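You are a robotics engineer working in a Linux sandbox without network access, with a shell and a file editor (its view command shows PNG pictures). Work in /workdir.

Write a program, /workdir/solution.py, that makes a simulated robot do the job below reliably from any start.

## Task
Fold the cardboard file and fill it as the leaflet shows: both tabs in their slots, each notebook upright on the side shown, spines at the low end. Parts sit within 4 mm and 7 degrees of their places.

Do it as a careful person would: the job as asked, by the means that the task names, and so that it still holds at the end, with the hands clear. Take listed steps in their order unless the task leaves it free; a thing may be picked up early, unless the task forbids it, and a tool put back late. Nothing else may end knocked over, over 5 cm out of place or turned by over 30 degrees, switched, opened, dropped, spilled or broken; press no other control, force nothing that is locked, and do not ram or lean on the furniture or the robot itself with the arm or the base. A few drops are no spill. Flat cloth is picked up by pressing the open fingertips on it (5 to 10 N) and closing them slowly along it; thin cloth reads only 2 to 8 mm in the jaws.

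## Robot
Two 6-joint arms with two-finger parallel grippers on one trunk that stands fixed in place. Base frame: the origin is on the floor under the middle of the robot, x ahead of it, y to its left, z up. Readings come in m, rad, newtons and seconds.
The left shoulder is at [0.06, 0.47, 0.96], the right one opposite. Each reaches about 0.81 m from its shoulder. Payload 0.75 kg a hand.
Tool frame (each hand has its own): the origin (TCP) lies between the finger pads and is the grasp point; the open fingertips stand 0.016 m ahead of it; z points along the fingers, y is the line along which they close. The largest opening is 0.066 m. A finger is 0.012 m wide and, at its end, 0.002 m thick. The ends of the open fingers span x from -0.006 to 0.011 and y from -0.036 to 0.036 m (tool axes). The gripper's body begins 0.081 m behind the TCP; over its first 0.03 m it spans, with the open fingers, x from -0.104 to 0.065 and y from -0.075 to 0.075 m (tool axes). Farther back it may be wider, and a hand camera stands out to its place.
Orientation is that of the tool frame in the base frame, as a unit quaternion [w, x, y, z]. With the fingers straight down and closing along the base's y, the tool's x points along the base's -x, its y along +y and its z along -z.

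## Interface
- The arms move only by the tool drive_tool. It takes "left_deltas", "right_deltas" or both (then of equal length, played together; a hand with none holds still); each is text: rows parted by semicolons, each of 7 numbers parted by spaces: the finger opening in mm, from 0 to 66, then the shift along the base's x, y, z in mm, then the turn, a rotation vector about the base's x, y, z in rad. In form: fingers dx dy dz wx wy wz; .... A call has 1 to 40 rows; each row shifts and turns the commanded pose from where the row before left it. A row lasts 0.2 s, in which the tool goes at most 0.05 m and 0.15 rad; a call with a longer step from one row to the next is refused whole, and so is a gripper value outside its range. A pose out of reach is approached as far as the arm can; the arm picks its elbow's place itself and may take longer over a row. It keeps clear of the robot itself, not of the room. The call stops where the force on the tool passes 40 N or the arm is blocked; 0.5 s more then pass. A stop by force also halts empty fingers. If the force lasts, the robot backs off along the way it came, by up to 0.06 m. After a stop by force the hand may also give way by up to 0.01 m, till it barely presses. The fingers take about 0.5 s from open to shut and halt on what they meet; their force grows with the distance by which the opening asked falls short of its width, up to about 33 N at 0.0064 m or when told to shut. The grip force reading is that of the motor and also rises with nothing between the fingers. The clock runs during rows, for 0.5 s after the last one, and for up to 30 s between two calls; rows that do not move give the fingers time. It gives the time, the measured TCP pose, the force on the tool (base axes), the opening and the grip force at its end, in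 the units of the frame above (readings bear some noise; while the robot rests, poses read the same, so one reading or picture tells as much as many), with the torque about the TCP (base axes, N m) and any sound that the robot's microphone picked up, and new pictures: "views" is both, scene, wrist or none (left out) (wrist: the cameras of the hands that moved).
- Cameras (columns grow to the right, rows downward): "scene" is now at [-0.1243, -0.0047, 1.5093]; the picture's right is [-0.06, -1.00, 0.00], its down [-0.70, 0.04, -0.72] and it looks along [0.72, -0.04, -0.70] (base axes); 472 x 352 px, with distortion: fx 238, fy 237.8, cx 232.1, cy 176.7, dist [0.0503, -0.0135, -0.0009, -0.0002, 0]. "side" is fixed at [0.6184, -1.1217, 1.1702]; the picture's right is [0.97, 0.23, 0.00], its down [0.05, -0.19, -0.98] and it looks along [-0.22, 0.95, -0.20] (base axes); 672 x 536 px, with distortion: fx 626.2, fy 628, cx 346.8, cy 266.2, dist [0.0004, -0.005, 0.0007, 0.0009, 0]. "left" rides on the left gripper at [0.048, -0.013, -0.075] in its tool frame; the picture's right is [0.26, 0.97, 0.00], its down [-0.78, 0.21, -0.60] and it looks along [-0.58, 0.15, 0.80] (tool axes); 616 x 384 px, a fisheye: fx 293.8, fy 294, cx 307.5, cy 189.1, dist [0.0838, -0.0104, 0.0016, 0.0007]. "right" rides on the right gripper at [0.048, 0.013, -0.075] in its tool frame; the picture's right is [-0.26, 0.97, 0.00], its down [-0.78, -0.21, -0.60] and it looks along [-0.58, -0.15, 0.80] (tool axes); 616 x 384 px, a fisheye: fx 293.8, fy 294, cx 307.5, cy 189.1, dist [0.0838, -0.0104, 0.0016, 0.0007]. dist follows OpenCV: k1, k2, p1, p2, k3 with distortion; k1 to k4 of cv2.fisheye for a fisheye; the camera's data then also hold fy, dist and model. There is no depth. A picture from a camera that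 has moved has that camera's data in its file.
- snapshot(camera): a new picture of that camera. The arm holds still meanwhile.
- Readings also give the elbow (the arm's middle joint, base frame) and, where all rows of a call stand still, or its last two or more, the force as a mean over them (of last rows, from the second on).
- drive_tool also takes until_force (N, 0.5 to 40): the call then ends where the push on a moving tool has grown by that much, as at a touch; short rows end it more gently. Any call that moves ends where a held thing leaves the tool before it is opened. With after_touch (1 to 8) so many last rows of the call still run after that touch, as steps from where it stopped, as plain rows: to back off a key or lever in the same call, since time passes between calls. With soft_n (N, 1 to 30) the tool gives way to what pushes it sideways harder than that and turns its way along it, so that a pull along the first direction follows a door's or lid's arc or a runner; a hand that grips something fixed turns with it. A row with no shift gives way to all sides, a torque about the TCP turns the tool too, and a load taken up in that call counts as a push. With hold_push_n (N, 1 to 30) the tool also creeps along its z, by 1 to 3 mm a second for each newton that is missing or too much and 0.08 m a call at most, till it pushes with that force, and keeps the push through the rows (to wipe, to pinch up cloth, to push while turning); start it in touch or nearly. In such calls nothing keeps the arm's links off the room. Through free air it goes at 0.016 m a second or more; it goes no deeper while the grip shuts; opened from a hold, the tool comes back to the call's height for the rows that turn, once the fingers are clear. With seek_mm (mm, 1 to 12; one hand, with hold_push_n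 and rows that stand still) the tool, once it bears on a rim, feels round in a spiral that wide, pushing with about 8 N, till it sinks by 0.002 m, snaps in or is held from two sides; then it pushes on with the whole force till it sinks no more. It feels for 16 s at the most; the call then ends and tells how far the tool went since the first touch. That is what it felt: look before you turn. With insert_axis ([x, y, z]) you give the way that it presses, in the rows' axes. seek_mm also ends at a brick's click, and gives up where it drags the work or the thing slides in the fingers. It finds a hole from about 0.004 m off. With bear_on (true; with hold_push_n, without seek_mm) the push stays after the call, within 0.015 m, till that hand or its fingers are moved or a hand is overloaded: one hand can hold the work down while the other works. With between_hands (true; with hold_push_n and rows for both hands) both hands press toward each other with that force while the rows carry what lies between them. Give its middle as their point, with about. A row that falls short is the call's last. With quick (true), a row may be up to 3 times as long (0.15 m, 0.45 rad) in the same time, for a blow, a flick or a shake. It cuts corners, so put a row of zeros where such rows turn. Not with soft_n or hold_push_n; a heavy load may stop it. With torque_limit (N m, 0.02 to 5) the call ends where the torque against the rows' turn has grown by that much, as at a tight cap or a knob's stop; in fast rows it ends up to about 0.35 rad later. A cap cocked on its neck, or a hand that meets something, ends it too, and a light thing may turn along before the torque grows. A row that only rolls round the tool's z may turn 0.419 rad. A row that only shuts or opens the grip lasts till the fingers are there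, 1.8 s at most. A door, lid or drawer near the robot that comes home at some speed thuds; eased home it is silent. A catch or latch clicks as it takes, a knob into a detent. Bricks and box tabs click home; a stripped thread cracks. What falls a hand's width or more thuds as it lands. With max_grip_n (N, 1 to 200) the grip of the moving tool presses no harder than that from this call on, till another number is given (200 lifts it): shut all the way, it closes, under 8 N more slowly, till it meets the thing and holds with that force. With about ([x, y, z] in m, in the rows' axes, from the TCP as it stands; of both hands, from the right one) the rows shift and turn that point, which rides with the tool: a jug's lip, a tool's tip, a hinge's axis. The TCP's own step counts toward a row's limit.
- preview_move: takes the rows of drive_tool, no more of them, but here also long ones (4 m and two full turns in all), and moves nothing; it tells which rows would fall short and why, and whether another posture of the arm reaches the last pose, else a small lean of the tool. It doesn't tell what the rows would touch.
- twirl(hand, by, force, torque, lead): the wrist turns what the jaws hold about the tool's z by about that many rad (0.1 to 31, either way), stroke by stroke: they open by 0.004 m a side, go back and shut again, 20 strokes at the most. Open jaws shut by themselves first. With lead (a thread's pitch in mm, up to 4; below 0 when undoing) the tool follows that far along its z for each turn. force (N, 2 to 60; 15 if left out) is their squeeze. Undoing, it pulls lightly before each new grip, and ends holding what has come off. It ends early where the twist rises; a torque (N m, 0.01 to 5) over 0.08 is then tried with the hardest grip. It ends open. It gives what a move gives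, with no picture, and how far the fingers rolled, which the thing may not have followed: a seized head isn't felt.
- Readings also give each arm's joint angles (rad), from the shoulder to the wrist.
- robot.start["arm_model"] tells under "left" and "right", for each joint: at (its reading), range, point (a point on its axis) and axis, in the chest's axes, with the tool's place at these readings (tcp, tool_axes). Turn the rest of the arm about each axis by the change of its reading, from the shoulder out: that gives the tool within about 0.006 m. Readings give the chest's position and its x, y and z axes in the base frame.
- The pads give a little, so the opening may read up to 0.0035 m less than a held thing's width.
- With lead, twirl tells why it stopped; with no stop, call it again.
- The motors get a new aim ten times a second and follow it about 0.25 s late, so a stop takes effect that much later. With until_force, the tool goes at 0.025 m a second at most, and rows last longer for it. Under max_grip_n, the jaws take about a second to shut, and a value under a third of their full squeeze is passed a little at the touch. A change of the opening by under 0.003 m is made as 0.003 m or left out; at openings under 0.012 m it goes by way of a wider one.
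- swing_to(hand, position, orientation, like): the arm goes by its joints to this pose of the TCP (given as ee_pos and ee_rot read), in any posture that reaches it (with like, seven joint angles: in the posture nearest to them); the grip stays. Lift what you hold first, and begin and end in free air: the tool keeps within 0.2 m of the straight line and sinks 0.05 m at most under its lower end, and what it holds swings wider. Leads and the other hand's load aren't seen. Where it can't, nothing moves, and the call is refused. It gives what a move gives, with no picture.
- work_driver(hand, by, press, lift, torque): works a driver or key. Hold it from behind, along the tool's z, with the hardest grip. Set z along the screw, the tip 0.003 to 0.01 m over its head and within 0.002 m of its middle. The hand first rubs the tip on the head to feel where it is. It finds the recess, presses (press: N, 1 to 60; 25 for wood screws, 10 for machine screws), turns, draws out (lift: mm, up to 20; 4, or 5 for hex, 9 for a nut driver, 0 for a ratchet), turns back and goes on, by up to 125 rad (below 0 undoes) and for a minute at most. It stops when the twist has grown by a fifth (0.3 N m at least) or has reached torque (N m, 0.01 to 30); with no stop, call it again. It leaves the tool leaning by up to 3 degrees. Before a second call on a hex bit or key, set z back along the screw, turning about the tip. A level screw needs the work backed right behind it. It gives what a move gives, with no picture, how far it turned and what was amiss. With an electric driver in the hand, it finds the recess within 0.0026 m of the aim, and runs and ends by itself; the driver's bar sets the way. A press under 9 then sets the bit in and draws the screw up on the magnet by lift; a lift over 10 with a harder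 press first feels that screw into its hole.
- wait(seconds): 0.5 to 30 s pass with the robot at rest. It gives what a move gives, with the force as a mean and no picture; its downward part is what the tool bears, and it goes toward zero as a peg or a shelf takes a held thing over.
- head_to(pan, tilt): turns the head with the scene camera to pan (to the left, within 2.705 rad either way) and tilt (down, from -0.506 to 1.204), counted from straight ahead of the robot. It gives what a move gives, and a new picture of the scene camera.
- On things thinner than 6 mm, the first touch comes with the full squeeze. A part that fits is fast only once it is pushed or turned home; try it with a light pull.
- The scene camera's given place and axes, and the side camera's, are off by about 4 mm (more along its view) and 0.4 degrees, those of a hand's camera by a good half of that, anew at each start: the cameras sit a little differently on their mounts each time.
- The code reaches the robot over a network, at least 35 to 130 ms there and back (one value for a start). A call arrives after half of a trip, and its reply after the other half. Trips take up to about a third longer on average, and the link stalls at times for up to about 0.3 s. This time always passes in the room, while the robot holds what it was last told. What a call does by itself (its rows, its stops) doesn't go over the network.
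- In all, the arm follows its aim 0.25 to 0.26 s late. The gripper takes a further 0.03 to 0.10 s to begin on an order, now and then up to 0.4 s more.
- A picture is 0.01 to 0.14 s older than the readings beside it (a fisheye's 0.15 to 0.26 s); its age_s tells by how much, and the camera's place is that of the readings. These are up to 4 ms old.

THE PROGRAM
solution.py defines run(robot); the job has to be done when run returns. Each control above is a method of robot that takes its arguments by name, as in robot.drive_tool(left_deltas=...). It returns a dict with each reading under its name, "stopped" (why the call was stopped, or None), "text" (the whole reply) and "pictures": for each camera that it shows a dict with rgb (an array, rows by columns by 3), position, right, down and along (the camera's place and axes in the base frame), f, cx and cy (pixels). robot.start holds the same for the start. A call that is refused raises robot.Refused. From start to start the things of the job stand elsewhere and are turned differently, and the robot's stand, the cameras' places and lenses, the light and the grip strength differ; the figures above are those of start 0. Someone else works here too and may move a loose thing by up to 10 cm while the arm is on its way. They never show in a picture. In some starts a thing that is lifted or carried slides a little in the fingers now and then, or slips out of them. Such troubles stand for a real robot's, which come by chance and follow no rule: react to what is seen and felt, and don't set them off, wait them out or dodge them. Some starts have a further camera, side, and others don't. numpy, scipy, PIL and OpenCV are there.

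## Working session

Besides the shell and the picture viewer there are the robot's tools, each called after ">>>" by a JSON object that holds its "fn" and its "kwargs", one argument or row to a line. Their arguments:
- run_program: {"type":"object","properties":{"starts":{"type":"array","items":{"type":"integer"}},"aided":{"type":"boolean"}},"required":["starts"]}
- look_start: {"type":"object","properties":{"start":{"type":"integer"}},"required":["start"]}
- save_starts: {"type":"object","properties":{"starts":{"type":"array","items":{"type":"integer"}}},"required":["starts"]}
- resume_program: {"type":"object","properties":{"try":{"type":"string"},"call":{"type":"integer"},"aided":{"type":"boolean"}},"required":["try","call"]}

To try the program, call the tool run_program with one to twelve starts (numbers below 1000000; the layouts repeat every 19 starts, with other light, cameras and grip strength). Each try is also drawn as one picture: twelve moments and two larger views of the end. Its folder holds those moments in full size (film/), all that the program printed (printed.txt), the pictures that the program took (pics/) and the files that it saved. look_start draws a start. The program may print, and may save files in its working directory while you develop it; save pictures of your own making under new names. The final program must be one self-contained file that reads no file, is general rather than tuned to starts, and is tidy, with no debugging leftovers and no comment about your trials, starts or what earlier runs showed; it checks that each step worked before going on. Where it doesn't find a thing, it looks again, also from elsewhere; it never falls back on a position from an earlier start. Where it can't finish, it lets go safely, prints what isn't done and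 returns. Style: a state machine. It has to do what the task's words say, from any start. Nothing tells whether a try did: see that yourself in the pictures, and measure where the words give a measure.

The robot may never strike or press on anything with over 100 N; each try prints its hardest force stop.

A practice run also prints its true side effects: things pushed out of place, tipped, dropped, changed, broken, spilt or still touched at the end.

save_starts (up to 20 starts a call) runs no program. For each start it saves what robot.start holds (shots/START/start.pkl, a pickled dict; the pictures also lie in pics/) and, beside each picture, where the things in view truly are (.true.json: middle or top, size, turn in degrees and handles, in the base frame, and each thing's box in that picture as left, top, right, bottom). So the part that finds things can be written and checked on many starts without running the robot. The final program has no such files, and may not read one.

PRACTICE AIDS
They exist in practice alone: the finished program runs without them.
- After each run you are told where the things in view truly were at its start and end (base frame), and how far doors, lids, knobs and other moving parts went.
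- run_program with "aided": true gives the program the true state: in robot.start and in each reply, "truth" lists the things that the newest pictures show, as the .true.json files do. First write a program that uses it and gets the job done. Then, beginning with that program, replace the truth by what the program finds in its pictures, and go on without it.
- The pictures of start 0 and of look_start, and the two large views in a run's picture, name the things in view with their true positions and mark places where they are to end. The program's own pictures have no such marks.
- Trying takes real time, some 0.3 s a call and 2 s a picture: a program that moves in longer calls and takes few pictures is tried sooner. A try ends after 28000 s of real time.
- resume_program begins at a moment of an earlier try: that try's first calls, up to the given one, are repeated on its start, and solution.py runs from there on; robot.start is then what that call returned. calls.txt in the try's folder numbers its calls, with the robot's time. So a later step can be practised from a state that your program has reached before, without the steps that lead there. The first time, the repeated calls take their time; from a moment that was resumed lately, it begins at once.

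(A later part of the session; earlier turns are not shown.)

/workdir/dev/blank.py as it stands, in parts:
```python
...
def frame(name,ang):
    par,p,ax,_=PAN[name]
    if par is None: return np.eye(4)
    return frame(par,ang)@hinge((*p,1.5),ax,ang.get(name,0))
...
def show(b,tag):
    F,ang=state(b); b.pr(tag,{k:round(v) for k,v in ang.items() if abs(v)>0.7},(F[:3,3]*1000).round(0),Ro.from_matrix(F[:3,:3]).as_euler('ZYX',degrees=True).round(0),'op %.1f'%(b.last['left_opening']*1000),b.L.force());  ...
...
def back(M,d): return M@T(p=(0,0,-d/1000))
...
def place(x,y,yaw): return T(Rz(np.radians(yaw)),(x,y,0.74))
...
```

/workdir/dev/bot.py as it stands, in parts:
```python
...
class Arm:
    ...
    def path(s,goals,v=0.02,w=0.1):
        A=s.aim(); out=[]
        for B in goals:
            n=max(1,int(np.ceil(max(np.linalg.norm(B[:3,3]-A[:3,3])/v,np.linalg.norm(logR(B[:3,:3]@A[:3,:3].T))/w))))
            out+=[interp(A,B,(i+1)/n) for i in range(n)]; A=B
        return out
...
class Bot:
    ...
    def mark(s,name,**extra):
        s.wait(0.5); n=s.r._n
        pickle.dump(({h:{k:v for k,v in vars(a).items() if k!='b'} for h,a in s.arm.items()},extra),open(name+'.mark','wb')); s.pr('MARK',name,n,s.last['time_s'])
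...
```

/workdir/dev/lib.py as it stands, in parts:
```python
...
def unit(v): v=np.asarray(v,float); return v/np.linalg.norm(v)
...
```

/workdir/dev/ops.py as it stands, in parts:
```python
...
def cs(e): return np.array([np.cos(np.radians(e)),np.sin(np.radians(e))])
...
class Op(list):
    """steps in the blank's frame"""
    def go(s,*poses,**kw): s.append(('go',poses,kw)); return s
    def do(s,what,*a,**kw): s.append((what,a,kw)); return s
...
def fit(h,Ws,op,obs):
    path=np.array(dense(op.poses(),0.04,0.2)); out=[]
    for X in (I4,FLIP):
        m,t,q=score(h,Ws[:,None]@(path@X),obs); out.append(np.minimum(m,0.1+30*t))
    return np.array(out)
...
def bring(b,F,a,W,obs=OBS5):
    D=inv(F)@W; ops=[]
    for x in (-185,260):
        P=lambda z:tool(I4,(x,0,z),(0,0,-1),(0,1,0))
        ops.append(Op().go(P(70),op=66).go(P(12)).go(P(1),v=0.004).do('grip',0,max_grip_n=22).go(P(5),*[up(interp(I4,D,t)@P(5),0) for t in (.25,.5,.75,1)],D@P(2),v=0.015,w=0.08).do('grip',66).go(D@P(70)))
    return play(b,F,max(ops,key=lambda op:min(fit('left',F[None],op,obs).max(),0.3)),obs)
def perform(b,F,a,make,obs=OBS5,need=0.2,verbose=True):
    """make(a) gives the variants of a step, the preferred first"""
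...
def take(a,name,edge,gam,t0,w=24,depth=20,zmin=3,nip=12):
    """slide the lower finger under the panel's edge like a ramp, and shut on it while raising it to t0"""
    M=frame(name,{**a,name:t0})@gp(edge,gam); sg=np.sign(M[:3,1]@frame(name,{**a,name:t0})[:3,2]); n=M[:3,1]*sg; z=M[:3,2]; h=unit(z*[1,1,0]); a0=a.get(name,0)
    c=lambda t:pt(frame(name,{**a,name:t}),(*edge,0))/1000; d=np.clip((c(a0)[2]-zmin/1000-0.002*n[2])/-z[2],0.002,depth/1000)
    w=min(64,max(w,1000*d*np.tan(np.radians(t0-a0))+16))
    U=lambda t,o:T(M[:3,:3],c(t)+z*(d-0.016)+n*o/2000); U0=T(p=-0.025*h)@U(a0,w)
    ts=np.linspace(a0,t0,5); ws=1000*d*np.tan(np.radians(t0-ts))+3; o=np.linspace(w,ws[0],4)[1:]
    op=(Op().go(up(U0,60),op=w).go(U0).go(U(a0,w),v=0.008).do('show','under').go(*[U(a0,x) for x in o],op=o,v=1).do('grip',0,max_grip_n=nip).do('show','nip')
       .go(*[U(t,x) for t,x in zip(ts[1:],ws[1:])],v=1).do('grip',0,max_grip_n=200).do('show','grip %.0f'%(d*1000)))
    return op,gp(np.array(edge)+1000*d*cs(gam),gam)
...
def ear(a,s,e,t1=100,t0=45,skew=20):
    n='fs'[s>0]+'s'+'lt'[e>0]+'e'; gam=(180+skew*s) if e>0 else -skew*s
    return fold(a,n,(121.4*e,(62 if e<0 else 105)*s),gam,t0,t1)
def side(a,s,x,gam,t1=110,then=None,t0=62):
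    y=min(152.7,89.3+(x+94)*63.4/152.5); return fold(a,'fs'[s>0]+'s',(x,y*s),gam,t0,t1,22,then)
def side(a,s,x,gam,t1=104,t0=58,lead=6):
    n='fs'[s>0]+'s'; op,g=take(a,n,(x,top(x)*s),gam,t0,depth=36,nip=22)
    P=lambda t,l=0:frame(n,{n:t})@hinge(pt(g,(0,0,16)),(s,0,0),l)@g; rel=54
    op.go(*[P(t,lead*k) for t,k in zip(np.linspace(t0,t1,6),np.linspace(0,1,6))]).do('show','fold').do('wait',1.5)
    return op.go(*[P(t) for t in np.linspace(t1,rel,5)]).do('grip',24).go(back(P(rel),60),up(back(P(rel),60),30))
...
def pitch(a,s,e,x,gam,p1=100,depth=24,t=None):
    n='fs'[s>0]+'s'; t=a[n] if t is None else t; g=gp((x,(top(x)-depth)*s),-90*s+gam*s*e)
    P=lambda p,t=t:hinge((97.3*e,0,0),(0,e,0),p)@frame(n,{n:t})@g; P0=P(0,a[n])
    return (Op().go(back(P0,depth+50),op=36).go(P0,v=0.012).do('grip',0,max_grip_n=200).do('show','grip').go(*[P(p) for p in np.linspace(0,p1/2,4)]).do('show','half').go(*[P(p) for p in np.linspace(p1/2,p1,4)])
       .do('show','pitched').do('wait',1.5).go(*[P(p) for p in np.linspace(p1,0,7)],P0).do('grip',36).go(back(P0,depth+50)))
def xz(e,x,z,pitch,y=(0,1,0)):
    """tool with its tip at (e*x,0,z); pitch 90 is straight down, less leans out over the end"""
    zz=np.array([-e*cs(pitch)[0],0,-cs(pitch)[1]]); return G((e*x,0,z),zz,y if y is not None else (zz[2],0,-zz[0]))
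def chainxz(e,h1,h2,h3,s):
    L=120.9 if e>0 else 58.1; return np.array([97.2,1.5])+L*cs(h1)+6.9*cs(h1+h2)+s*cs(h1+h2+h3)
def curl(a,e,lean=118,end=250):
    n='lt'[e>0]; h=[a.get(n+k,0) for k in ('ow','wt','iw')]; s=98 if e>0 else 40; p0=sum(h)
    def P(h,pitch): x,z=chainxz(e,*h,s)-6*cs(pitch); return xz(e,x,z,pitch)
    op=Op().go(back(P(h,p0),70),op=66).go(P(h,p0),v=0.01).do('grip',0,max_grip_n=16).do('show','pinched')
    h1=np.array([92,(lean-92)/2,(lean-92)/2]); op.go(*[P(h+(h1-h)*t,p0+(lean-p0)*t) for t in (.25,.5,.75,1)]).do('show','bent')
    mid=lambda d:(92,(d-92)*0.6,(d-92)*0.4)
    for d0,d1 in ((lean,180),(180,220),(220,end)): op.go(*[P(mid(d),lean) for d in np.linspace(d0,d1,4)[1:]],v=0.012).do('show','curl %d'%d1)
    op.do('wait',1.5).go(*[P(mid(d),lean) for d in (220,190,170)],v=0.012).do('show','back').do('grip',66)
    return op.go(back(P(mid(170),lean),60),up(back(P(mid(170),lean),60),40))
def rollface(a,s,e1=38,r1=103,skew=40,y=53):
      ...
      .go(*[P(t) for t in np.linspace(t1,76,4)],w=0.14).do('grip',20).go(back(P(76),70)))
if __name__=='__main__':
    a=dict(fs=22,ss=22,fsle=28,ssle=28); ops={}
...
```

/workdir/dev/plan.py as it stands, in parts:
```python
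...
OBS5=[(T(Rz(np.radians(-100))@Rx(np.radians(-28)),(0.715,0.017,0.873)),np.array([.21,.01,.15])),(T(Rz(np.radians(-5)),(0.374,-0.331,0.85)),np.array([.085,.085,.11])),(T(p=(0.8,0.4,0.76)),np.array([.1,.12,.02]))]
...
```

```bash
cd /workdir; dev/o | sed "s/'//g"; grep wait $(ls -d runs/* | tail -1)/calls.txt | tail -7
```

```text
/workdir/runs/051_start5
begin {ssle: 75, lwt: 1, liw: 1, fsle: 70, ss: 24, fs: 17, fste: 76} [382. 266. 740.] [-102.   -0.    0.] op 29.9 [-0.9 -0.6 -3.8]
variant 2
margin 0.29 0 1
done {ssle: 75, lwt: 1, liw: 1, fsle: 70, ss: 21, fs: 17, fste: 76} [384. 269. 740.] [-99.  -0.   0.] op 20.1 [-1.2  1.  -4. ]
variant 8
margin 0.33 0 0
  TEXT [stopped in row 4 (left hand): the held thing left the tool; the commanded pose is now the measured one]
done {ssle: 74, lwt: 1, liw: 1, fsle: 70, ss: 50, fs: 17, fste: 75} [392. 263. 740.] [-99.  -0.   0.] op 23.8 [-2.3  0.  -4.1]
move -0.08 -> [   0.44    0.27 -100.  ] 0.53 484
margin 0.61 0 0
done {ssle: 74, fsle: 70, ss: 50, fs: 17, fste: 75} [437. 274. 740.] [-100.    0.   -0.] op 66.0 [-1.5  0.3 -4.3]
variant 3
margin 0.40 0 1
done {ssle: 74, fsle: 70, ss: 49, fs: 52, fste: 75} [435. 270. 740.] [-100.    0.   -0.] op 23.8 [-1.6  0.1 -3.4]
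MARK sides 63 312.8
variant 0
margin 0.41 0 0
  grip {ssle: 74, fsle: 70, ss: 49, fs: 49, fste: 75} [435. 270. 740.] [-100.   -0.   -0.] op 2.0 [-3.2  4.1  8. ]
      tip [  1.3 -74.7  59. ] err [ 2.  -1.8  0.1 -0.4 -0.4  0.3]
  half {ssle: 74, low: 50, fsle: 72, ss: 49, fs: 76, fste: 75, tow: -1} [442. 307. 816.] [-101.  -50.   -2.] op 2.0 [-6.  -0.5  1.4]
      tip [  1.1 -47.8  71.5] err [ 0.5 -2.2  1.6  0.  -0.4 -0.6]
  pitched {ssle: 96, low: 94, lwt: 6, liw: 4, fsle: 108, ss: 49, fs: 58, fste: 75, tow: -1} [456. 385. 849.] [ 78. -74. 161.] op 2.0 [-5.3  1.2 17.1]
      tip [  0.2 -71.   63. ] err [ 3.2  4.1 11.5 -1.  -0.7  0.6]
done {ssle: 75, low: 49, lwt: 1, liw: 1, fsle: 74, ss: 49, fs: 51, fste: 75} [433. 270. 740.] [-100.    0.   -0.] op 36.0 [-0.4  1.9 -4.9]
move 0.16 -> [   0.44    0.3  -110.  ] 0.42 231
margin 0.69 0 0
done {ssle: 75, low: 46, fsle: 74, ss: 49, fs: 51, fste: 75} [437. 296. 740.] [-109.    0.    0.] op 65.6 [-1.8  0.  -4.1]
variant 1
margin 0.40 1 0
  grip {ssle: 75, low: 46, fsle: 73, ss: 49, fs: 47, fste: 75} [439. 280. 741.] [-109.    0.    2.] op 2.7 [-2.2  1.1  7.5]
      tip [ 51.5 -98.2  78.5] err [ 0.2 -0.5 -0.1 -0.3 -0.6 -0.1]
  half {ssle: 75, low: 41, fsle: 77, ss: 33, fs: 86, sste: 11, fste: 80, tow: 50} [425. 242. 819.] [-103.   48.   15.] op 2.0 [-10.4   3.   17.2]
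      tip [ 50.6 -35.6 106.4] err [  2.  -11.   18.9  -2.5  -1.3  -0. ]
  TEXT [stopped in row 13 (left hand): the force on the tool passed its limit at 40 N (the readings are from after the stop); the commanded pose is now the measured one]
  pitched {ssle: 75, low: 44, fsle: 75, ss: 16, fs: 59, sste: 48, fste: 89, tow: 89, twt: 2, tiw: 2} [413. 202. 851.] [ 35.  84. 125.] op 2.0 [ 3.2 -8.5  0.1]
      tip [ 52.3 -83.2  91.9] err [0. 0. 0. 0. 0. 0.]
done {ssle: 75, low: 44, fsle: 74, ss: 18, fs: 51, sste: 21, fste: 76, tow: 45} [434. 280. 740.] [-110.   -0.    0.] op 35.7 [-2.8 -0.9 -4.7]
MARK walls 107 388.2
move -0.25 -> [   0.44    0.3  -130.  ] 0.40 147
margin 0.55 0 0
done {ssle: 75, low: 39, fsle: 74, ss: 19, fs: 51, sste: 21, fste: 76, tow: 44} [429. 288. 740.] [-130.    0.   -0.] op 66.0 [-1.8  0.  -3.9]
variant 0
margin 0.36 0 0
  pinched {ssle: 75, low: 39, fsle: 74, ss: 19, fs: 51, sste: 21, fste: 76, tow: 44} [429. 288. 740.] [-130.    0.   -0.] op 52.0 [ 1.8 -8.3 -0.3]
      tip [254.8   1.5 152.6] err [ 0.7 -0.3 -1.6 -0.   0.   0. ]
  bent {ssle: 75, low: 40, fsle: 74, ss: 26, fs: 50, sste: 23, fste: 89, tow: 90, twt: 14, tiw: 14} [435. 295. 741.] [-130.   -0.   -0.] op 52.0 [-6.   2.5 -1.4]
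      tip [ 59.5   0.1 209.9] err [-0.  -0.8  1.1  0.1 -0.3 -0.5]
  curl 180 {ssle: 75, low: 40, fsle: 74, ss: 26, fs: 50, sste: 23, fste: 89, tow: 90, twt: 82, tiw: 11} [438. 299. 740.] [-130.    0.   -0.] op 52.0 [ 2.1 -1.8  4.5]
      tip [  6.7   0.6 122.6] err [ 0.1 -1.2  1.5  0.1  0.  -0.1]
  curl 220 {ssle: 75, low: 40, fsle: 74, ss: 26, fs: 50, sste: 23, fste: 89, tow: 90, twt: 125, tiw: 10} [438. 299. 740.] [-130.   -0.   -0.] op 52.0 [ 1.8 -1.3  3.2]
      tip [29.7  1.3 56.6] err [-0.2 -2.   1.4 -0.1  0.1  0.3]
  curl 250 {ssle: 75, low: 40, fsle: 74, ss: 26, fs: 50, sste: 23, fste: 94, tow: 93, twt: 151, tiw: 4} [435. 292. 740.] [-130.    0.    0.] op 52.4 [ 8.8  3.2 16.2]
      tip [55.8  2.5 30.6] err [ 7.7  2.1  6.4 -0.3 -0.8  1. ]
  back {ssle: 75, low: 40, fsle: 74, ss: 26, fs: 50, sste: 22, fste: 76, tow: 73, twt: 133, tiw: 6} [436. 298. 797.] [-130.  -35.   -1.] op 52.0 [-1.5  0.2 -4.3]
      tip [49.8  0.3 62.9] err [ 1.1  1.2 -1.6  0.3  0.1  0.1]
done {ssle: 75, low: 42, fsle: 74, ss: 25, fs: 49, sste: 21, fste: 76, tow: 65, twt: 90, tiw: 1} [434. 300. 740.] [-130.    0.   -0.] op 66.0 [-0.6  0.7 -3.2]
MARK curled 140 433.8
195 305.5 s wait
200 312.8 s wait
212 331.7 s wait
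239 377.6 s wait
244 388.2 s wait
271 426.7 s wait
277 433.8 s wait
```

```bash
cd /workdir; cat > solution.py <<'E'
import sys; sys.path.insert(0,'/workdir/dev')
from ops import *
def run(robot):
    b=Bot(robot,OFF5); L,R=b.L,b.R
    F,a=show(b,'begin')
    tall=lambda s:lambda a:[ear(a,s,1,138,t0,k) for t0 in (45,55) for k in (20,0,-20,40)]
    F,a=perform(b,F,a,tall(1))
E
```

```text
(no output)
```

>>> {"fn": "resume_program", "kwargs": {
  "try": "050_start5",
  "call": 138,
  "aided": true
}}

```text
start 5: the program ran to its end; ended at 239 s after 21 calls; force stops 0; side effects: none; picture: runs/052_start5/film.png
truly, at the start (base frame, m): cardboard file middle [0.419, 0.108, 0.741], turned -96.0 degrees; orange notebook middle [0.377, -0.295, 0.842], turned -5.0 degrees; green notebook middle [0.371, -0.367, 0.855], turned -5.0 degrees; cardboard file first side middle [0.337, 0.104, 0.741], turned to -0.0 degrees (shut 90.0, open 0.0); cardboard file first side tall ear middle [0.319, 0.01, 0.741], turned to 0.0 degrees (shut 90.0, open 0.0); cardboard file tall outer wall middle [0.403, -0.049, 0.741], turned to 0.0 degrees (shut 90.0, open 0.0); notebook rack middle [0.374, -0.331, 0.775], turned -95.0 degrees; cardboard file second side middle [0.499, 0.088, 0.741], turned to -0.0 degrees (shut 90.0, open 0.0); cardboard file first side low ear middle [0.372, 0.22, 0.741], turned to 0.0 degrees (shut 90.0, open 0.0); cardboard file second side tall ear middle [0.498, -0.008, 0.741], turned to 0.0 degrees (shut 90.0, open 0.0); cardboard file tall wall top middle [0.397, -0.113, 0.741], turned to -0.0 degrees (shut 90.0, open 0.0); cardboard file low outer wall middle [0.432, 0.234, 0.741], turned to 0.0 degrees (shut 90.0,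 open 0.0); cardboard file tall inner wall middle [0.391, -0.175, 0.741], turned to -0.0 degrees (shut 90.0, open 0.0); cardboard file second side low ear middle [0.488, 0.209, 0.741], turned to 0.0 degrees (shut 90.0, open 0.0); cardboard file low wall top middle [0.435, 0.266, 0.741], turned to -0.0 degrees (shut 90.0, open 0.0); cardboard file low inner wall middle [0.438, 0.297, 0.741], turned to -0.0 degrees (shut 90.0, open 0.0)
truly, at the end (base frame, m): cardboard file middle [0.383, 0.268, 0.741], turned -99.0 degrees; orange notebook middle [0.377, -0.295, 0.842], turned -5.0 degrees; green notebook middle [0.371, -0.367, 0.855], turned -5.0 degrees; cardboard file second side tall ear middle [0.451, 0.148, 0.763], turned to -0.2 degrees (shut 90.0, open 0.0); cardboard file second side middle [0.459, 0.244, 0.76], turned to 21.5 degrees (shut 90.0, open 0.0); cardboard file tall outer wall middle [0.358, 0.112, 0.742], turned to 0.0 degrees (shut 90.0, open 0.0); cardboard file first side tall ear middle [0.285, 0.186, 0.771], turned to 75.5 degrees (shut 90.0, open 0.0); cardboard file tall wall top middle [0.348, 0.049, 0.742], turned to 0.0 degrees (shut 90.0, open 0.0); cardboard file first side middle [0.303, 0.27, 0.756], turned to 16.9 degrees (shut 90.0, open 0.0); cardboard file second side low ear middle [0.45, 0.356, 0.763], turned to 75.0 degrees (shut 90.0, open 0.0); cardboard file tall inner wall middle [0.337, -0.012, 0.742], turned to -0.0 degrees (shut 90.0, open 0.0); cardboard file first side low ear middle [0.346, 0.374, 0.761], turned to 70.2 degrees (shut 90.0, open 0.0); cardboard file low outer wall middle [0.404, 0.393, 0.742], turned to 0.5 degrees (shut 90.0, open 0.0); notebook rack middle [0.374, -0.331, 0.775], turned -95.0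 degrees; cardboard file low wall top middle [0.409, 0.425, 0.742], turned to 0.9 degrees (shut 90.0, open 0.0); cardboard file low inner wall middle [0.414, 0.456, 0.743], turned to 1.0 degrees (shut 90.0, open 0.0)
truly, parts that move: cardboard file first side turns from 90 (shut) to 0 (open) degrees: -0 at the start, -0 to 16.9 on the way, 16.9 at the end; cardboard file first side tall ear turns from 90 (shut) to 0 (open) degrees: 0 at the start, 0 to 75.5 on the way, 75.5 at the end; cardboard file tall outer wall turns from 90 (shut) to 0 (open) degrees: 0 at the start, 0 to 0 on the way, 0 at the end; cardboard file second side turns from 90 (shut) to 0 (open) degrees: -0 at the start, -0 to 23.9 on the way, 21.5 at the end; cardboard file first side low ear turns from 90 (shut) to 0 (open) degrees: 0 at the start, 0 to 70.2 on the way, 70.2 at the end; cardboard file second side tall ear turns from 90 (shut) to 0 (open) degrees: 0 at the start, -0.2 to 0 on the way, -0.2 at the end; cardboard file tall wall top turns from 90 (shut) to 0 (open) degrees: -0 at the start, -0 to -0 on the way, 0 at the end; cardboard file low outer wall turns from 90 (shut) to 0 (open) degrees: 0 at the start, 0 to 0.6 on the way, 0.5 at the end
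```

```bash
cd /workdir; dev/o | sed "s/'//g"; python3 dev/show.py . side 3 1.8 200 200 480 400 1:4
```

```text
/workdir/runs/052_start5
begin {ssle: 75, lwt: 1, liw: 1, fsle: 70, ss: 24, fs: 17, fste: 76} [382. 266. 740.] [-102.   -0.    0.] op 29.9 [-0.9 -0.6 -3.8]
variant 2
margin 0.29 0 1
  under {ssle: 75, lwt: 1, liw: 1, fsle: 70, ss: 23, fs: 17, fste: 76} [385. 269. 749.] [-100.    0.  -16.] op 35.7 [ 4.5 -8.  -5.3]
      tip [103.3  90.   47.3] err [-0.2 -0.1 -1.9  0.3  0.1 -0.3]
  nip {ssle: 75, lwt: 1, liw: 1, fsle: 70, ss: 22, fs: 17, fste: 76} [383. 268. 742.] [-99.  -0.  -4.] op 0.0 [-2.8  5.9  3.2]
      tip [108.6  99.9  32.6] err [-0.3 -1.   0.3  0.1  0.   0.1]
  grip 20 {ssle: 75, lwt: 1, liw: 1, fsle: 70, ss: 22, fs: 17, fste: 76} [383. 268. 740.] [-99.  -0.   0.] op 0.0 [ 3.4 -7.9 -4.6]
      tip [106.2  96.1  37.9] err [-0.5  1.1 -1.6  0.2  0.1  0.3]
  fold {ssle: 75, lwt: 1, liw: 1, fsle: 70, ss: 22, fs: 17, fste: 76} [383. 268. 740.] [-99.  -0.   0.] op 0.0 [-4.5  2.4  3.6]
      tip [95.1 97.7 39.5] err [ 0.1 -0.4  0.3  0.2  0.   0. ]
done {ssle: 75, lwt: 1, liw: 1, fsle: 70, ss: 22, fs: 17, fste: 76} [383. 268. 740.] [-99.  -0.   0.] op 20.1 [-1.2  1.3 -4.9]
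```

View /workdir/dev/a.png

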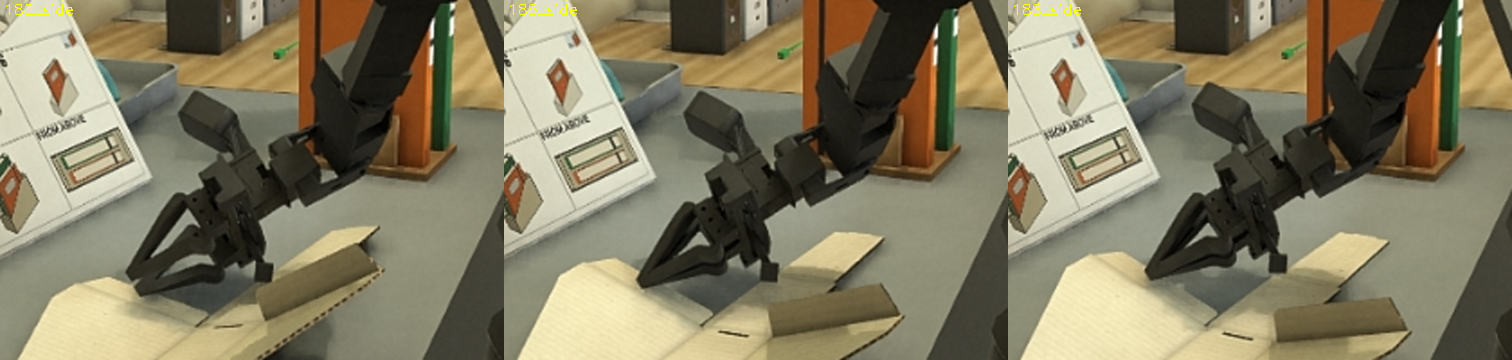

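```bash
cd /workdir; python3 - <<'E'
s=open('/workdir/dev/ops.py').read()
s=s.replace("h=unit(z*[1,1,0]); a0=a.get(name,0)","a0=a.get(name,0); h=unit(np.cross(frame(name,a)[:3,:3]@PAN[name][2],Z)); h*=np.sign(h@z)").replace("U0=T(p=-0.025*h)@U(a0,w)","U0=T(p=-(0.018+d*(z@h))*h)@U(a0,w)")
s=s.replace("""op.do('wait',1.5).go(*[P(mid(d),lean) for d in (220,190,170)],v=0.012).do('show','back').do('grip',66)
    return op.go(back(P(mid(170),lean),60),up(back(P(mid(170),lean),60),40))""","""op.do('wait',1.5).do('grip',66)
    return op.go(P(mid(215),lean),P(mid(180),lean),P(mid(150),lean),up(back(P(mid(150),lean),40),20))""").replace("lean=118,end=250","lean=118,end=240")
s=s.replace("if __name__","""def pinch(a,e,drag=25):
    n='lt'[e>0]; h=[a.get(n+k,0) for k in ('ow','wt','iw')]; L=122.4 if e>0 else 59.6; d=50 if e>0 else 36; w=d+14; xa,za=chainxz(e,h[0],0,0,-6.9)
    P=lambda x,z,w=w:xz(e,x+14-w/2,z,90,None); x1=97-drag; z4=L-72 if e>0 else 8; ws=np.linspace(w,14,8)
    return (Op().go(P(xa,za+d+45),op=w).go(P(xa,za-0.15*d),v=0.01).do('show','down').go(P(x1,L-0.5*d),v=0.01).do('show','dragged').go(P(x1,z4),v=0.008).do('show','deep')
       .go(*[P(x1-10*(w-o)/w,z4,o) for o in ws[1:]],op=ws[1:],v=1).do('show','closing').do('grip',0,max_grip_n=200).do('show','shut').do('grip',30).go(P(x1-2,z4,30),P(x1-2,L+30,30)))
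if __name__""",1)
open('/workdir/dev/ops.py','w').write(s)
E
cat > solution.py <<'E'
import sys; sys.path.insert(0,'/workdir/dev')
from ops import *
def run(robot):
    b=Bot(robot,OFF5); L,R=b.L,b.R
    F,a=show(b,'begin')
    tall=lambda s:lambda a:[ear(a,s,1,138,t0,k) for t0 in (45,55) for k in (20,0,-20,40)]
    F,a=perform(b,F,a,tall(1),verbose=False)
    if a['sste']<60: return
    for s in (1,-1):
        F,a=perform(b,F,a,lambda a:[side(a,s,x,-90*s+g*s,104,t0) for t0 in (55,65) for x,g in ((45,20),(70,0),(45,0),(45,40),(70,-20))],verbose=False)
        if a['fs'[s>0]+'s']<45: return
    b.mark('sides')
    F,a=perform(b,F,a,lambda a:[pitch(a,s,1,66,g,105,t=80) for s in (-1,1) for g in (55,65)])
    F,a=perform(b,F,a,lambda a:[pitch(a,s,-1,x,g,108,t=80) for x,g in ((0,20),(70,45)) for s in (-1,1)],verbose=False)
    b.mark('walls')
    F,a=perform(b,F,a,lambda a:[curl(a,-1)]); b.mark('lowcurl')
    F,a=perform(b,F,a,lambda a:[pinch(a,-1)]); b.mark('low')
    F,a=perform(b,F,a,lambda a:[curl(a,1)],verbose=False); b.mark('tallcurl')
    F,a=perform(b,F,a,lambda a:[pinch(a,1)]); b.mark('tall')
E
```

```text
(no output)
```

>>> {"fn": "resume_program", "kwargs": {
  "try": "050_start5",
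  "call": 138,
  "aided": true
}}

```text
start 5: the program ran to its end; ended at 493 s after 184 calls; force stops 3, the hardest at 51 N; side effects: none; picture: runs/053_start5/film.png
truly, at the start (base frame, m): cardboard file middle [0.419, 0.108, 0.741], turned -96.0 degrees; orange notebook middle [0.377, -0.295, 0.842], turned -5.0 degrees; green notebook middle [0.371, -0.367, 0.855], turned -5.0 degrees; cardboard file first side middle [0.337, 0.104, 0.741], turned to -0.0 degrees (shut 90.0, open 0.0); cardboard file first side tall ear middle [0.319, 0.01, 0.741], turned to 0.0 degrees (shut 90.0, open 0.0); cardboard file tall outer wall middle [0.403, -0.049, 0.741], turned to 0.0 degrees (shut 90.0, open 0.0); notebook rack middle [0.374, -0.331, 0.775], turned -95.0 degrees; cardboard file second side middle [0.499, 0.088, 0.741], turned to -0.0 degrees (shut 90.0, open 0.0); cardboard file first side low ear middle [0.372, 0.22, 0.741], turned to 0.0 degrees (shut 90.0, open 0.0); cardboard file second side tall ear middle [0.498, -0.008, 0.741], turned to 0.0 degrees (shut 90.0, open 0.0); cardboard file tall wall top middle [0.397, -0.113, 0.741], turned to -0.0 degrees (shut 90.0, open 0.0); cardboard file low outer wall middle [0.432, 0.234, 0.741], turned to 0.0 degrees (shut 90.0, open 0.0); cardboard file tall inner wall middle [0.391, -0.175, 0.741], turned to -0.0 degrees (shut 90.0, open 0.0); cardboard file second side low ear middle [0.488, 0.209, 0.741], turned to 0.0 degrees (shut 90.0, open 0.0); cardboard file low wall top middle [0.435, 0.266, 0.741], turned to -0.0 degrees (shut 90.0, open 0.0); cardboard file low inner wall middle [0.438, 0.297, 0.741], turned to -0.0 degrees (shut 90.0, open 0.0)
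truly, at the end (base frame, m): cardboard file middle [0.591, 0.517, 0.741], turned -124.0 degrees; orange notebook middle [0.377, -0.295, 0.842], turned -5.0 degrees; green notebook middle [0.371, -0.367, 0.855], turned -5.0 degrees; cardboard file first side tall ear middle [0.489, 0.468, 0.795], turned to 75.5 degrees (shut 90.0, open 0.0); cardboard file first side middle [0.533, 0.543, 0.78], turned to 51.1 degrees (shut 90.0, open 0.0); cardboard file tall wall top middle [0.492, 0.368, 0.831], turned to 82.2 degrees (shut 90.0, open 0.0); cardboard file tall outer wall middle [0.514, 0.401, 0.785], turned to 45.7 degrees (shut 90.0, open 0.0); cardboard file tall inner wall middle [0.479, 0.349, 0.887], turned to -62.8 degrees (shut 90.0, open 0.0); cardboard file second side tall ear middle [0.592, 0.401, 0.791], turned to 78.8 degrees (shut 90.0, open 0.0); cardboard file second side middle [0.642, 0.47, 0.776], turned to 42.9 degrees (shut 90.0, open 0.0); cardboard file first side low ear middle [0.613, 0.62, 0.771], turned to 74.2 degrees (shut 90.0, open 0.0); cardboard file low inner wall middle [0.65, 0.606, 0.792], turned to 77.0 degrees (shut 90.0, open 0.0); cardboard file low outer wall middle [0.656, 0.614, 0.763], turned to 48.2 degrees (shut 90.0, open 0.0); cardboard file low wall top middle [0.666, 0.63, 0.788], turned to 54.3 degrees (shut 90.0, open 0.0); cardboard file second side low ear middle [0.681, 0.575, 0.769], turned to 74.9 degrees (shut 90.0, open 0.0); notebook rack middle [0.374, -0.331, 0.775], turned -95.0 degrees
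truly, parts that move: cardboard file first side turns from 90 (shut) to 0 (open) degrees: -0 at the start, -0 to 95.5 on the way, 51.1 at the end; cardboard file first side tall ear turns from 90 (shut) to 0 (open) degrees: 0 at the start, 0 to 108.7 on the way, 75.5 at the end; cardboard file tall outer wall turns from 90 (shut) to 0 (open) degrees: 0 at the start, -1.8 to 100.4 on the way, 45.7 at the end; cardboard file second side turns from 90 (shut) to 0 (open) degrees: -0 at the start, -0 to 95.4 on the way, 42.9 at the end; cardboard file first side low ear turns from 90 (shut) to 0 (open) degrees: 0 at the start, 0 to 105.2 on the way, 74.2 at the end; cardboard file second side tall ear turns from 90 (shut) to 0 (open) degrees: 0 at the start, 0 to 138 on the way, 78.8 at the end; cardboard file tall wall top turns from 90 (shut) to 0 (open) degrees: -0 at the start, -1.1 to 144.1 on the way, 82.2 at the end; cardboard file low outer wall turns from 90 (shut) to 0 (open) degrees: 0 at the start, 0 to 94.1 on the way, 48.2 at the end
```

```bash
cd /workdir; dev/o | sed "s/'//g"; grep wait $(ls -d runs/* | tail -1)/calls.txt | tail -12 | tr '\n' ' '
```

```text
/workdir/runs/053_start5
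begin {ssle: 75, lwt: 1, liw: 1, fsle: 70, ss: 24, fs: 17, fste: 76} [382. 266. 740.] [-102.   -0.    0.] op 29.9 [-0.9 -0.6 -3.8]
variant 2
margin 0.27 0 1
done {ssle: 75, fsle: 70, ss: 22, fs: 17, sste: 77, fste: 75, tow: 11} [381. 274. 740.] [-102.    0.    0.] op 19.7 [-0.2  1.4 -4.6]
variant 8
margin 0.25 0 0
done {ssle: 75, fsle: 70, ss: 52, fs: 17, sste: 76, fste: 75, tow: 6} [381. 271. 740.] [-101.   -0.   -0.] op 23.8 [-1.3 -0.4 -4. ]
move -0.39 -> [   0.46    0.27 -100.  ] 0.61 456
margin 0.61 0 0
done {ssle: 75, fsle: 70, ss: 51, fs: 17, sste: 76, fste: 75, tow: 7} [462. 275. 740.] [-100.    0.    0.] op 66.0 [-1.   0.2 -4.8]
variant 3
margin 0.43 0 1
done {ssle: 75, fsle: 70, ss: 50, fs: 52, sste: 76, fste: 75, tow: 5} [459. 271. 740.] [-100.    0.   -0.] op 23.8 [-0.3  0.3 -4.2]
MARK sides 62 310.7
move 0.08 -> [   0.44    0.3  -110.  ] 0.42 187
margin 0.69 0 0
done {ssle: 75, fsle: 70, ss: 50, fs: 51, sste: 76, fste: 75, tow: 6} [438. 298. 740.] [-109.    0.   -0.] op 66.0 [-1.9 -0.2 -4. ]
variant 0
margin 0.30 1 0
  grip {ssle: 75, fsle: 70, ss: 50, fs: 49, sste: 76, fste: 75, tow: 6} [438. 298. 740.] [-109.   -0.   -0.] op 2.0 [-4.8  2.   7.2]
      tip [ 65.6 -90.9  76.7] err [ 1.5 -0.1 -0.7  0.1 -1.  -0. ]
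  half {ssle: 75, fsle: 70, ss: 50, fs: 78, sste: 76, fste: 75, tow: 53} [426. 263. 818.] [-108.   53.    0.] op 1.7 [-5.3  5.4  5.7]
      tip [ 63.1 -49.8  98.6] err [ 2.5 -0.8  3.1 -0.4 -0.2  0.1]
  pitched {ssle: 75, fsle: 70, ss: 50, fs: 57, sste: 93, fste: 109, tow: 92, tiw: 1} [416. 209. 839.] [  92.   88. -180.] op 2.0 [-8.3 16.8 32.5]
      tip [ 61.1 -83.9  86.2] err [ 7.8 -4.2 29.5 -0.5 -2.1 -0.2]
done {ssle: 75, fsle: 70, ss: 49, fs: 49, sste: 79, fste: 75, tow: 39} [438. 313. 740.] [-105.    0.   -0.] op 36.0 [-2.1 -0.5 -5.2]
variant 0
margin 0.22 0 0
done {ssle: 75, low: 49, lwt: 1, liw: 1, fsle: 74, ss: 49, fs: 48, sste: 79, fste: 75, tow: 41} [436. 313. 740.] [-106.    0.   -0.] op 36.0 [ 4.1 -4.  -3. ]
MARK walls 103 386.6
variant 0
margin 0.66 0 0
  pinched {ssle: 75, low: 48, lwt: 1, liw: 2, fsle: 74, ss: 49, fs: 48, sste: 79, fste: 75, tow: 40} [436. 313. 740.] [-106.    0.   -0.] op 53.0 [-1.2 -0.5  1.2]
      tip [-161.1   -0.7   75. ] err [-0.4 -0.8 -1.4 -0.  -0.2  0. ]
  bent {ssle: 89, low: 90, lwt: 14, liw: 13, fsle: 89, ss: 49, fs: 48, sste: 79, fste: 75, tow: 40} [435. 309. 740.] [-106.    0.   -0.] op 53.0 [-4.8  3.2  0.7]
      tip [-82.4   1.   97.1] err [ 0.9  0.5  1.3 -0.2 -0.1  0. ]
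  curl 180 {ssle: 90, low: 90, lwt: 86, liw: 9, fsle: 90, ss: 49, fs: 48, sste: 79, fste: 75, tow: 40} [436. 308. 740.] [-106.   -0.    0.] op 53.4 [ 1.8 -0.6  5.2]
      tip [-59.6   1.6  60.4] err [ 3.2  1.   2.3 -0.  -0.5 -0.1]
  curl 220 {ssle: 88, low: 88, lwt: 131, liw: 8, fsle: 88, ss: 49, fs: 48, sste: 79, fste: 75, tow: 40} [434. 309. 740.] [-106.   -0.    0.] op 53.4 [ 3.5 -1.   5.4]
      tip [-66.6   1.9  32.6] err [ 1.5  0.6  2.6  0.3 -0.7 -0.3]
  curl 240 {ssle: 84, low: 84, lwt: 151, liw: 3, fsle: 84, ss: 49, fs: 48, sste: 79, fste: 75, tow: 40} [434. 309. 740.] [-106.   -0.    0.] op 53.4 [-1.7 -1.8 14.4]
      tip [-76.7   1.9  25.8] err [ 1.9  0.1  6.2  0.3 -0.4 -0.2]
done {ssle: 75, low: 51, lwt: 84, liw: 1, fsle: 74, ss: 49, fs: 48, sste: 79, fste: 75, tow: 40} [434. 309. 740.] [-106.   -0.    0.] op 66.0 [ 0.1  1.5 -3.8]
MARK lowcurl 123 409.9
variant 0
margin 0.73 0 0
  down {ssle: 74, low: 44, lwt: 137, liw: 5, fsle: 74, ss: 48, fs: 48, sste: 79, fste: 75, tow: 40} [434. 309. 740.] [-106.    0.    0.] op 51.3 [ 2.  -0.5  4. ]
      tip [-123.     1.    41.5] err [ 0.9 -0.1  0.4 -0.  -0.2 -0.3]
  dragged {ssle: 75, low: 72, lwt: 125, liw: 4, fsle: 75, ss: 48, fs: 48, sste: 79, fste: 75, tow: 38} [426. 283. 740.] [-106.   -0.   -0.] op 51.3 [ 6.1 -1.4 -1.6]
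      tip [-88.8   0.6  40.2] err [ 0.   0.9 -1.1  0.2 -0.1  0.2]
  deep {ssle: 75, low: 70, lwt: 141, liw: 6, fsle: 74, ss: 48, fs: 48, sste: 79, fste: 75, tow: 38} [425. 284. 740.] [-106.    0.   -0.] op 48.6 [0.2 0.6 2.7]
      tip [-88.2  -0.1   6.1] err [-1.5  1.  -1.1  0.2  0.2  0.1]
  closing {ssle: 76, low: 74, lwt: 136, liw: 15, fsle: 76, ss: 48, fs: 48, sste: 79, fste: 75, tow: 39} [429. 293. 742.] [-106.    1.   -0.] op 42.2 [-5.8 -0.8  5.2]
      tip [-86.    0.1   4. ] err [-2.2 -2.4 -0.6 -0.3  0.3 -0. ]
  shut {ssle: 83, low: 82, lwt: 9, liw: 153, fsle: 83, ss: 48, fs: 47, sste: 79, fste: 75, tow: 39} [429. 293. 742.] [-106.    1.    0.] op 21.4 [-3.5  1.8  2.6]
      tip [-89.1  -0.2   4.3] err [-1.   1.2 -0.4 -0.   0.2 -0. ]
done {ssle: 71, low: 56, lwt: 59, liw: 100, fsle: 71, ss: 48, fs: 47, sste: 79, fste: 75, tow: 38} [433. 303. 782.] [-106.   26.   -0.] op 29.9 [-1.8  0.2 -4.2]
MARK low 141 428.7
move -0.32 -> [   0.44    0.32 -130.  ] 0.41 135
margin 0.55 0 0
done {ssle: 75, low: 55, lwt: 56, liw: 78, fsle: 74, ss: 42, fs: 42, sste: 79, fste: 75, tow: 32, twt: -1} [484. 530. 747.] [140.   4.   0.] op 66.0 [-1.5 -0.4 -4. ]
variant 0
margin 0.52 0 0
  TEXT [stopped in row 5 (left hand): the force on the tool passed its limit at 51 N (the readings are from after the stop); the commanded pose is now the measured one]
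  TEXT [stopped in row 6 (left hand): the force on the tool passed its limit at 44 N (the readings are from after the stop); the commanded pose is now the measured one]
  TEXT [stopped in row 6 (left hand): the force on the tool passed its limit at 40 N (the readings are from after the stop); the commanded pose is now the measured one]
done {ssle: 75, low: 49, lwt: 55, liw: 77, fsle: 74, ss: 43, fs: 43, sste: 104, fste: 104, tow: 100, twt: 144, tiw: -119} [549. 480. 740.] [143.   0.   0.] op 66.0 [-0.5  0.1  7.4]
MARK tallcurl 167 473.4
variant 0
margin 0.77 0 0
  down {ssle: 75, low: 48, lwt: 54, liw: 77, fsle: 74, ss: 43, fs: 43, sste: 79, fste: 76, tow: 49, twt: 84, tiw: -63} [601. 456. 740.] [-148.    0.   -0.] op 66.0 [2.8 0.6 2.8]
      tip [  52.  -102.7  112.5] err [ 0.3  0.5 -0.4  0.3 -0.2  0. ]
  dragged {ssle: 75, low: 48, lwt: 54, liw: 77, fsle: 74, ss: 43, fs: 43, sste: 79, fste: 76, tow: 49, twt: 84, tiw: -63} [601. 456. 740.] [-148.    0.   -0.] op 66.0 [0.8 0.8 2.5]
      tip [ 50.6 -99.2  96.8] err [ 0.3  0.5 -0.5  0.3 -0.1 -0. ]
  deep {ssle: 75, low: 48, lwt: 54, liw: 77, fsle: 74, ss: 43, fs: 43, sste: 79, fste: 76, tow: 49, twt: 84, tiw: -63} [601. 456. 740.] [-148.    0.   -0.] op 66.0 [0.9 0.2 2.2]
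      tip [ 51.8 -98.5  49.3] err [-0.3 -0.8 -1.   0.4  0.2  0.1]
  closing {ssle: 75, low: 48, lwt: 54, liw: 77, fsle: 74, ss: 43, fs: 48, sste: 79, fste: 76, tow: 47, twt: 83, tiw: -63} [603. 495. 740.] [-131.    0.    0.] op 30.3 [ 6.9 -1.2  3.4]
      tip [ 49.5 -95.8  58.2] err [ 5.3 -2.6  7.4  0.1 -1.6 -1.2]
  shut {ssle: 75, low: 48, lwt: 54, liw: 77, fsle: 74, ss: 43, fs: 55, sste: 79, fste: 76, tow: 47, twt: 83, tiw: -63} [601. 505. 740.] [-128.   -0.   -0.] op 20.1 [ 2.5 -3.1 12.2]
      tip [ 50.4 -87.   68. ] err [ 9.1 -4.3 17.9 -0.2 -3.1 -1.2]
done {ssle: 75, low: 48, lwt: 54, liw: 77, fsle: 74, ss: 43, fs: 51, sste: 79, fste: 76, tow: 46, twt: 82, tiw: -63} [591. 517. 740.] [-124.    0.   -0.] op 30.6 [-0.8 -1.  -3.2]
MARK tall 185 493.3
167 257.8 s wait 194 303.7 s wait 199 310.7 s wait 222 347.6 s wait 235 376.3 s wait 240 386.6 s wait 256 405.9 s wait 260 409.9 s wait 278 428.7 s wait 300 469.5 s wait 304 473.4 s wait 322 493.3 s wait 
```

```bash
cd /workdir; python3 - <<'E'
s=open('/workdir/dev/ops.py').read()
i=s.index('def curl'); j=s.index('if __name__')
s=s[:i]+'''def curl(a,e,lean=118,end=235,p0=None,p1=None,h1=88):
    n='lt'[e>0]; h=np.array([a.get(n+k,0) for k in ('ow','wt','iw')]); s=90 if e>0 else 40; d0=sum(h); p0=max(d0,50) if p0 is None else p0; p1=min(145,p0+118-d0) if p1 is None else p1; d1=d0+p1-p0
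    def P(h,pitch): x,z=chainxz(e,*h,s)-(6*cs(pitch) if sum(h)>10 else 0); return xz(e,x,z,pitch)
    op=Op().go(back(P(h,p0),70),op=66).go(back(P(h,p0),12)).go(P(h,p0),v=0.006).do('grip',0,max_grip_n=22).do('show','pinched')
    H=lambda d:np.array([min(d-2*min(d/5,12),h1),*[(d-min(d-2*min(d/5,12),h1))/2]*2])
    for ts in ((.15,.3,.45,.6),(.7,.8),(.9,1)): op.go(*[up(P(H(d0+(d1-d0)*t),p0+(p1-p0)*t),4) for t in ts]).do('show','bent')
    op.do('grip',0,max_grip_n=12); mid=lambda d:(92,d-92-min(10,(d-92)/2),min(10,(d-92)/2))
    op.go(P(mid(d1+12),p1)).do('show','in').go(*[P(mid(d),p) for d,p in zip(np.linspace(d1+12,180,4)[1:],np.linspace(p1,lean,4)[1:])],v=0.012).do('show','level')
    op.go(*[P(mid(d),lean) for d in np.linspace(180,end,5)[1:]],v=0.012).do('show','curled').do('wait',1.5).do('grip',66)
    return op.go(P(mid(215),lean),P(mid(180),lean),P(mid(150),lean),up(back(P(mid(150),lean),40),20))
def pinch(a,e,drag=25):
    n='lt'[e>0]; h=[a.get(n+k,0) for k in ('ow','wt','iw')]; L=122.4 if e>0 else 59.6; d=50 if e>0 else 36; w=d+14; xa,za=chainxz(e,h[0],0,0,-6.9)
    P=lambda x,z,w=w:xz(e,x+14-w/2,z,90,None); x1=97-drag; S=74 if e>0 else 46; f0=np.degrees(np.arccos((w-11)/S)); fs=np.linspace(f0,88,9); ws=S*np.cos(np.radians(fs))+11; zs=L-4-S*np.sin(np.radians(fs))
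    op=Op().go(P(xa,za+d+45),op=w).do('grip',w,max_grip_n=200).go(P(xa,za-0.15*d),v=0.01).do('show','down').go(P(x1,L-0.5*d),v=0.01).do('show','dragged').go(P(x1,zs[0]),v=0.008).do('show','deep')
    for k in (slice(1,4),slice(4,7),slice(7,9)): op.go(*[P(x1-10*(w-o)/w,z,o) for o,z in zip(ws[k],zs[k])],op=ws[k],v=1).do('show','closing')
    return op.do('grip',0).do('show','shut').do('grip',30).go(P(x1-2,zs[-1],30),P(x1-2,L+30,30))
'''+s[j:]
s=s.replace("    for x in (-185,260):","    for x in [x for x,n in ((-185,'l'),(260,'t')) if abs(a.get(n+'ow',0))+abs(a.get(n+'wt',0))<12]:")
open('/workdir/dev/ops.py','w').write(s)
E
cat > solution.py <<'E'
import sys; sys.path.insert(0,'/workdir/dev')
from ops import *
def run(robot):
    b=Bot(robot,OFF5); L,R=b.L,b.R
    F,a=show(b,'begin')
    F,a=bring(b,F,a,place(0.42,0.34,-128))
    F,a=perform(b,F,a,lambda a:[curl(a,1,p0=p) for p in (50,60)],need=0.06); b.mark('tallcurl')
    F,a=perform(b,F,a,lambda a:[pinch(a,1)],need=0.06); b.mark('tall')
    F,a=perform(b,F,a,lambda a:[curl(a,-1,p0=p) for p in (50,60)],need=0.06); b.mark('lowcurl')
    F,a=perform(b,F,a,lambda a:[pinch(a,-1)],need=0.06); b.mark('low')
E
cd dev; cat > t1.py <<'E'
from ops import *
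ops={}
for e in (-1,1):
    for l in (50,60): ops['curl %d %d'%(e,l)]=curl(dict(),e,p0=l)
xs=np.arange(.30,.53,.04); ys=np.arange(.12,.43,.075); ts=range(-130,-19,20)
for k,op in ops.items():
    Ws=np.array([place(x,y,t) for t in ts for y in ys for x in xs]); s=fit('left',Ws,op,[]).max((0,1)).reshape(len(ts),len(ys),len(xs))
    print('%-13s'%k,' | '.join(' '.join(''.join('#' if v>.22 else '+' if v>0.08 else '.' for v in row) for row in blk) for blk in s),fit('left',place(0.42,0.34,-128)[None],op,OBS5).max())
E
python3 t1.py
```

```text
curl -1 50    ###... ###... ###... ##+... ##.... | #####+ ###### #####+ #####. ####.. | ####+. ###### ###### ###### ###### | ..++.. ..###+ ..#### ..#### .+#### | ...... ...... ....++ ....## ....## | ...... ...... ...... ...... ...... -0.25
curl -1 60    ####.. ####.. ####.. ###... ###... | #####+ ###### ###### #####+ #####. | ####+. ###### ###### ###### ###### | ..#+.. ..###+ ..#### ..#### .+#### | ...... ....+. ...+## ...+## ...+## | ...... ...... ...... ...... .....# 0.20295386362716616
curl 1 50     ...... ...... ...... ...... ...... | ...... ...... ...... ...... ...##+ | ...... ...... ...... ...... ...... | ...... ...... ...... ...... ...... | ...... ...... ...... ...... ...... | ...... ...... ...... ...... ...... -0.5690670816583784
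curl 1 60     ...... ...... .....# .....# .....# | ...... ...... ...... ...+.. ...### | ...... ...... ...... ...... ##.... | ...... ...... ...... ...... ...... | ...... ...... ...... ...... ...... | ...... ...... ...... ...... ...... -0.4373398477873016
```

```bash
cd /workdir; sed -i 's/s=90 if e>0 else 40; d0=sum(h)/s=48 if e>0 else 40; d0=sum(h)/' dev/ops.py; sed -i 's/place(0.42,0.34,-128)/place(0.45,0.36,-108)/' solution.py dev/t1.py; cd dev; python3 t1.py
```

```text
curl -1 50    ###... ###... ###... ##+... ##.... | #####+ ###### #####+ #####. ####.. | ####+. ###### ###### ###### ###### | ..++.. ..###+ ..#### ..#### .+#### | ...... ...... ....++ ....## ....## | ...... ...... ...... ...... ...... 0.2879735047127009
curl -1 60    ####.. ####.. ####.. ###... ###... | #####+ ###### ###### #####+ #####. | ####+. ###### ###### ###### ###### | ..#+.. ..###+ ..#### ..#### .+#### | ...... ....+. ...+## ...+## ...+## | ...... ...... ...... ...... .....# 0.4165295579855557
curl 1 50     ...... ...... .....# .....# .....# | ...... ...... ...... ..++.. ..+### | ...... ...... ...... ...... ##.... | ...... ...... ...... ...... ...... | ...... ...... ...... ...... ...... | ...... ...... ...... ...... ...... 0.06376800362213692
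curl 1 60     ...... ...... ....+# ....+# ....+# | ...... ...... ...... ..###+ ..#### | ...... ...... ...... +..... ###+.. | ...... ...... ...... ...... #..... | ...... ...... ...... ...... ...... | ...... ...... ...... ...... ...... 0.3322826828774119
```

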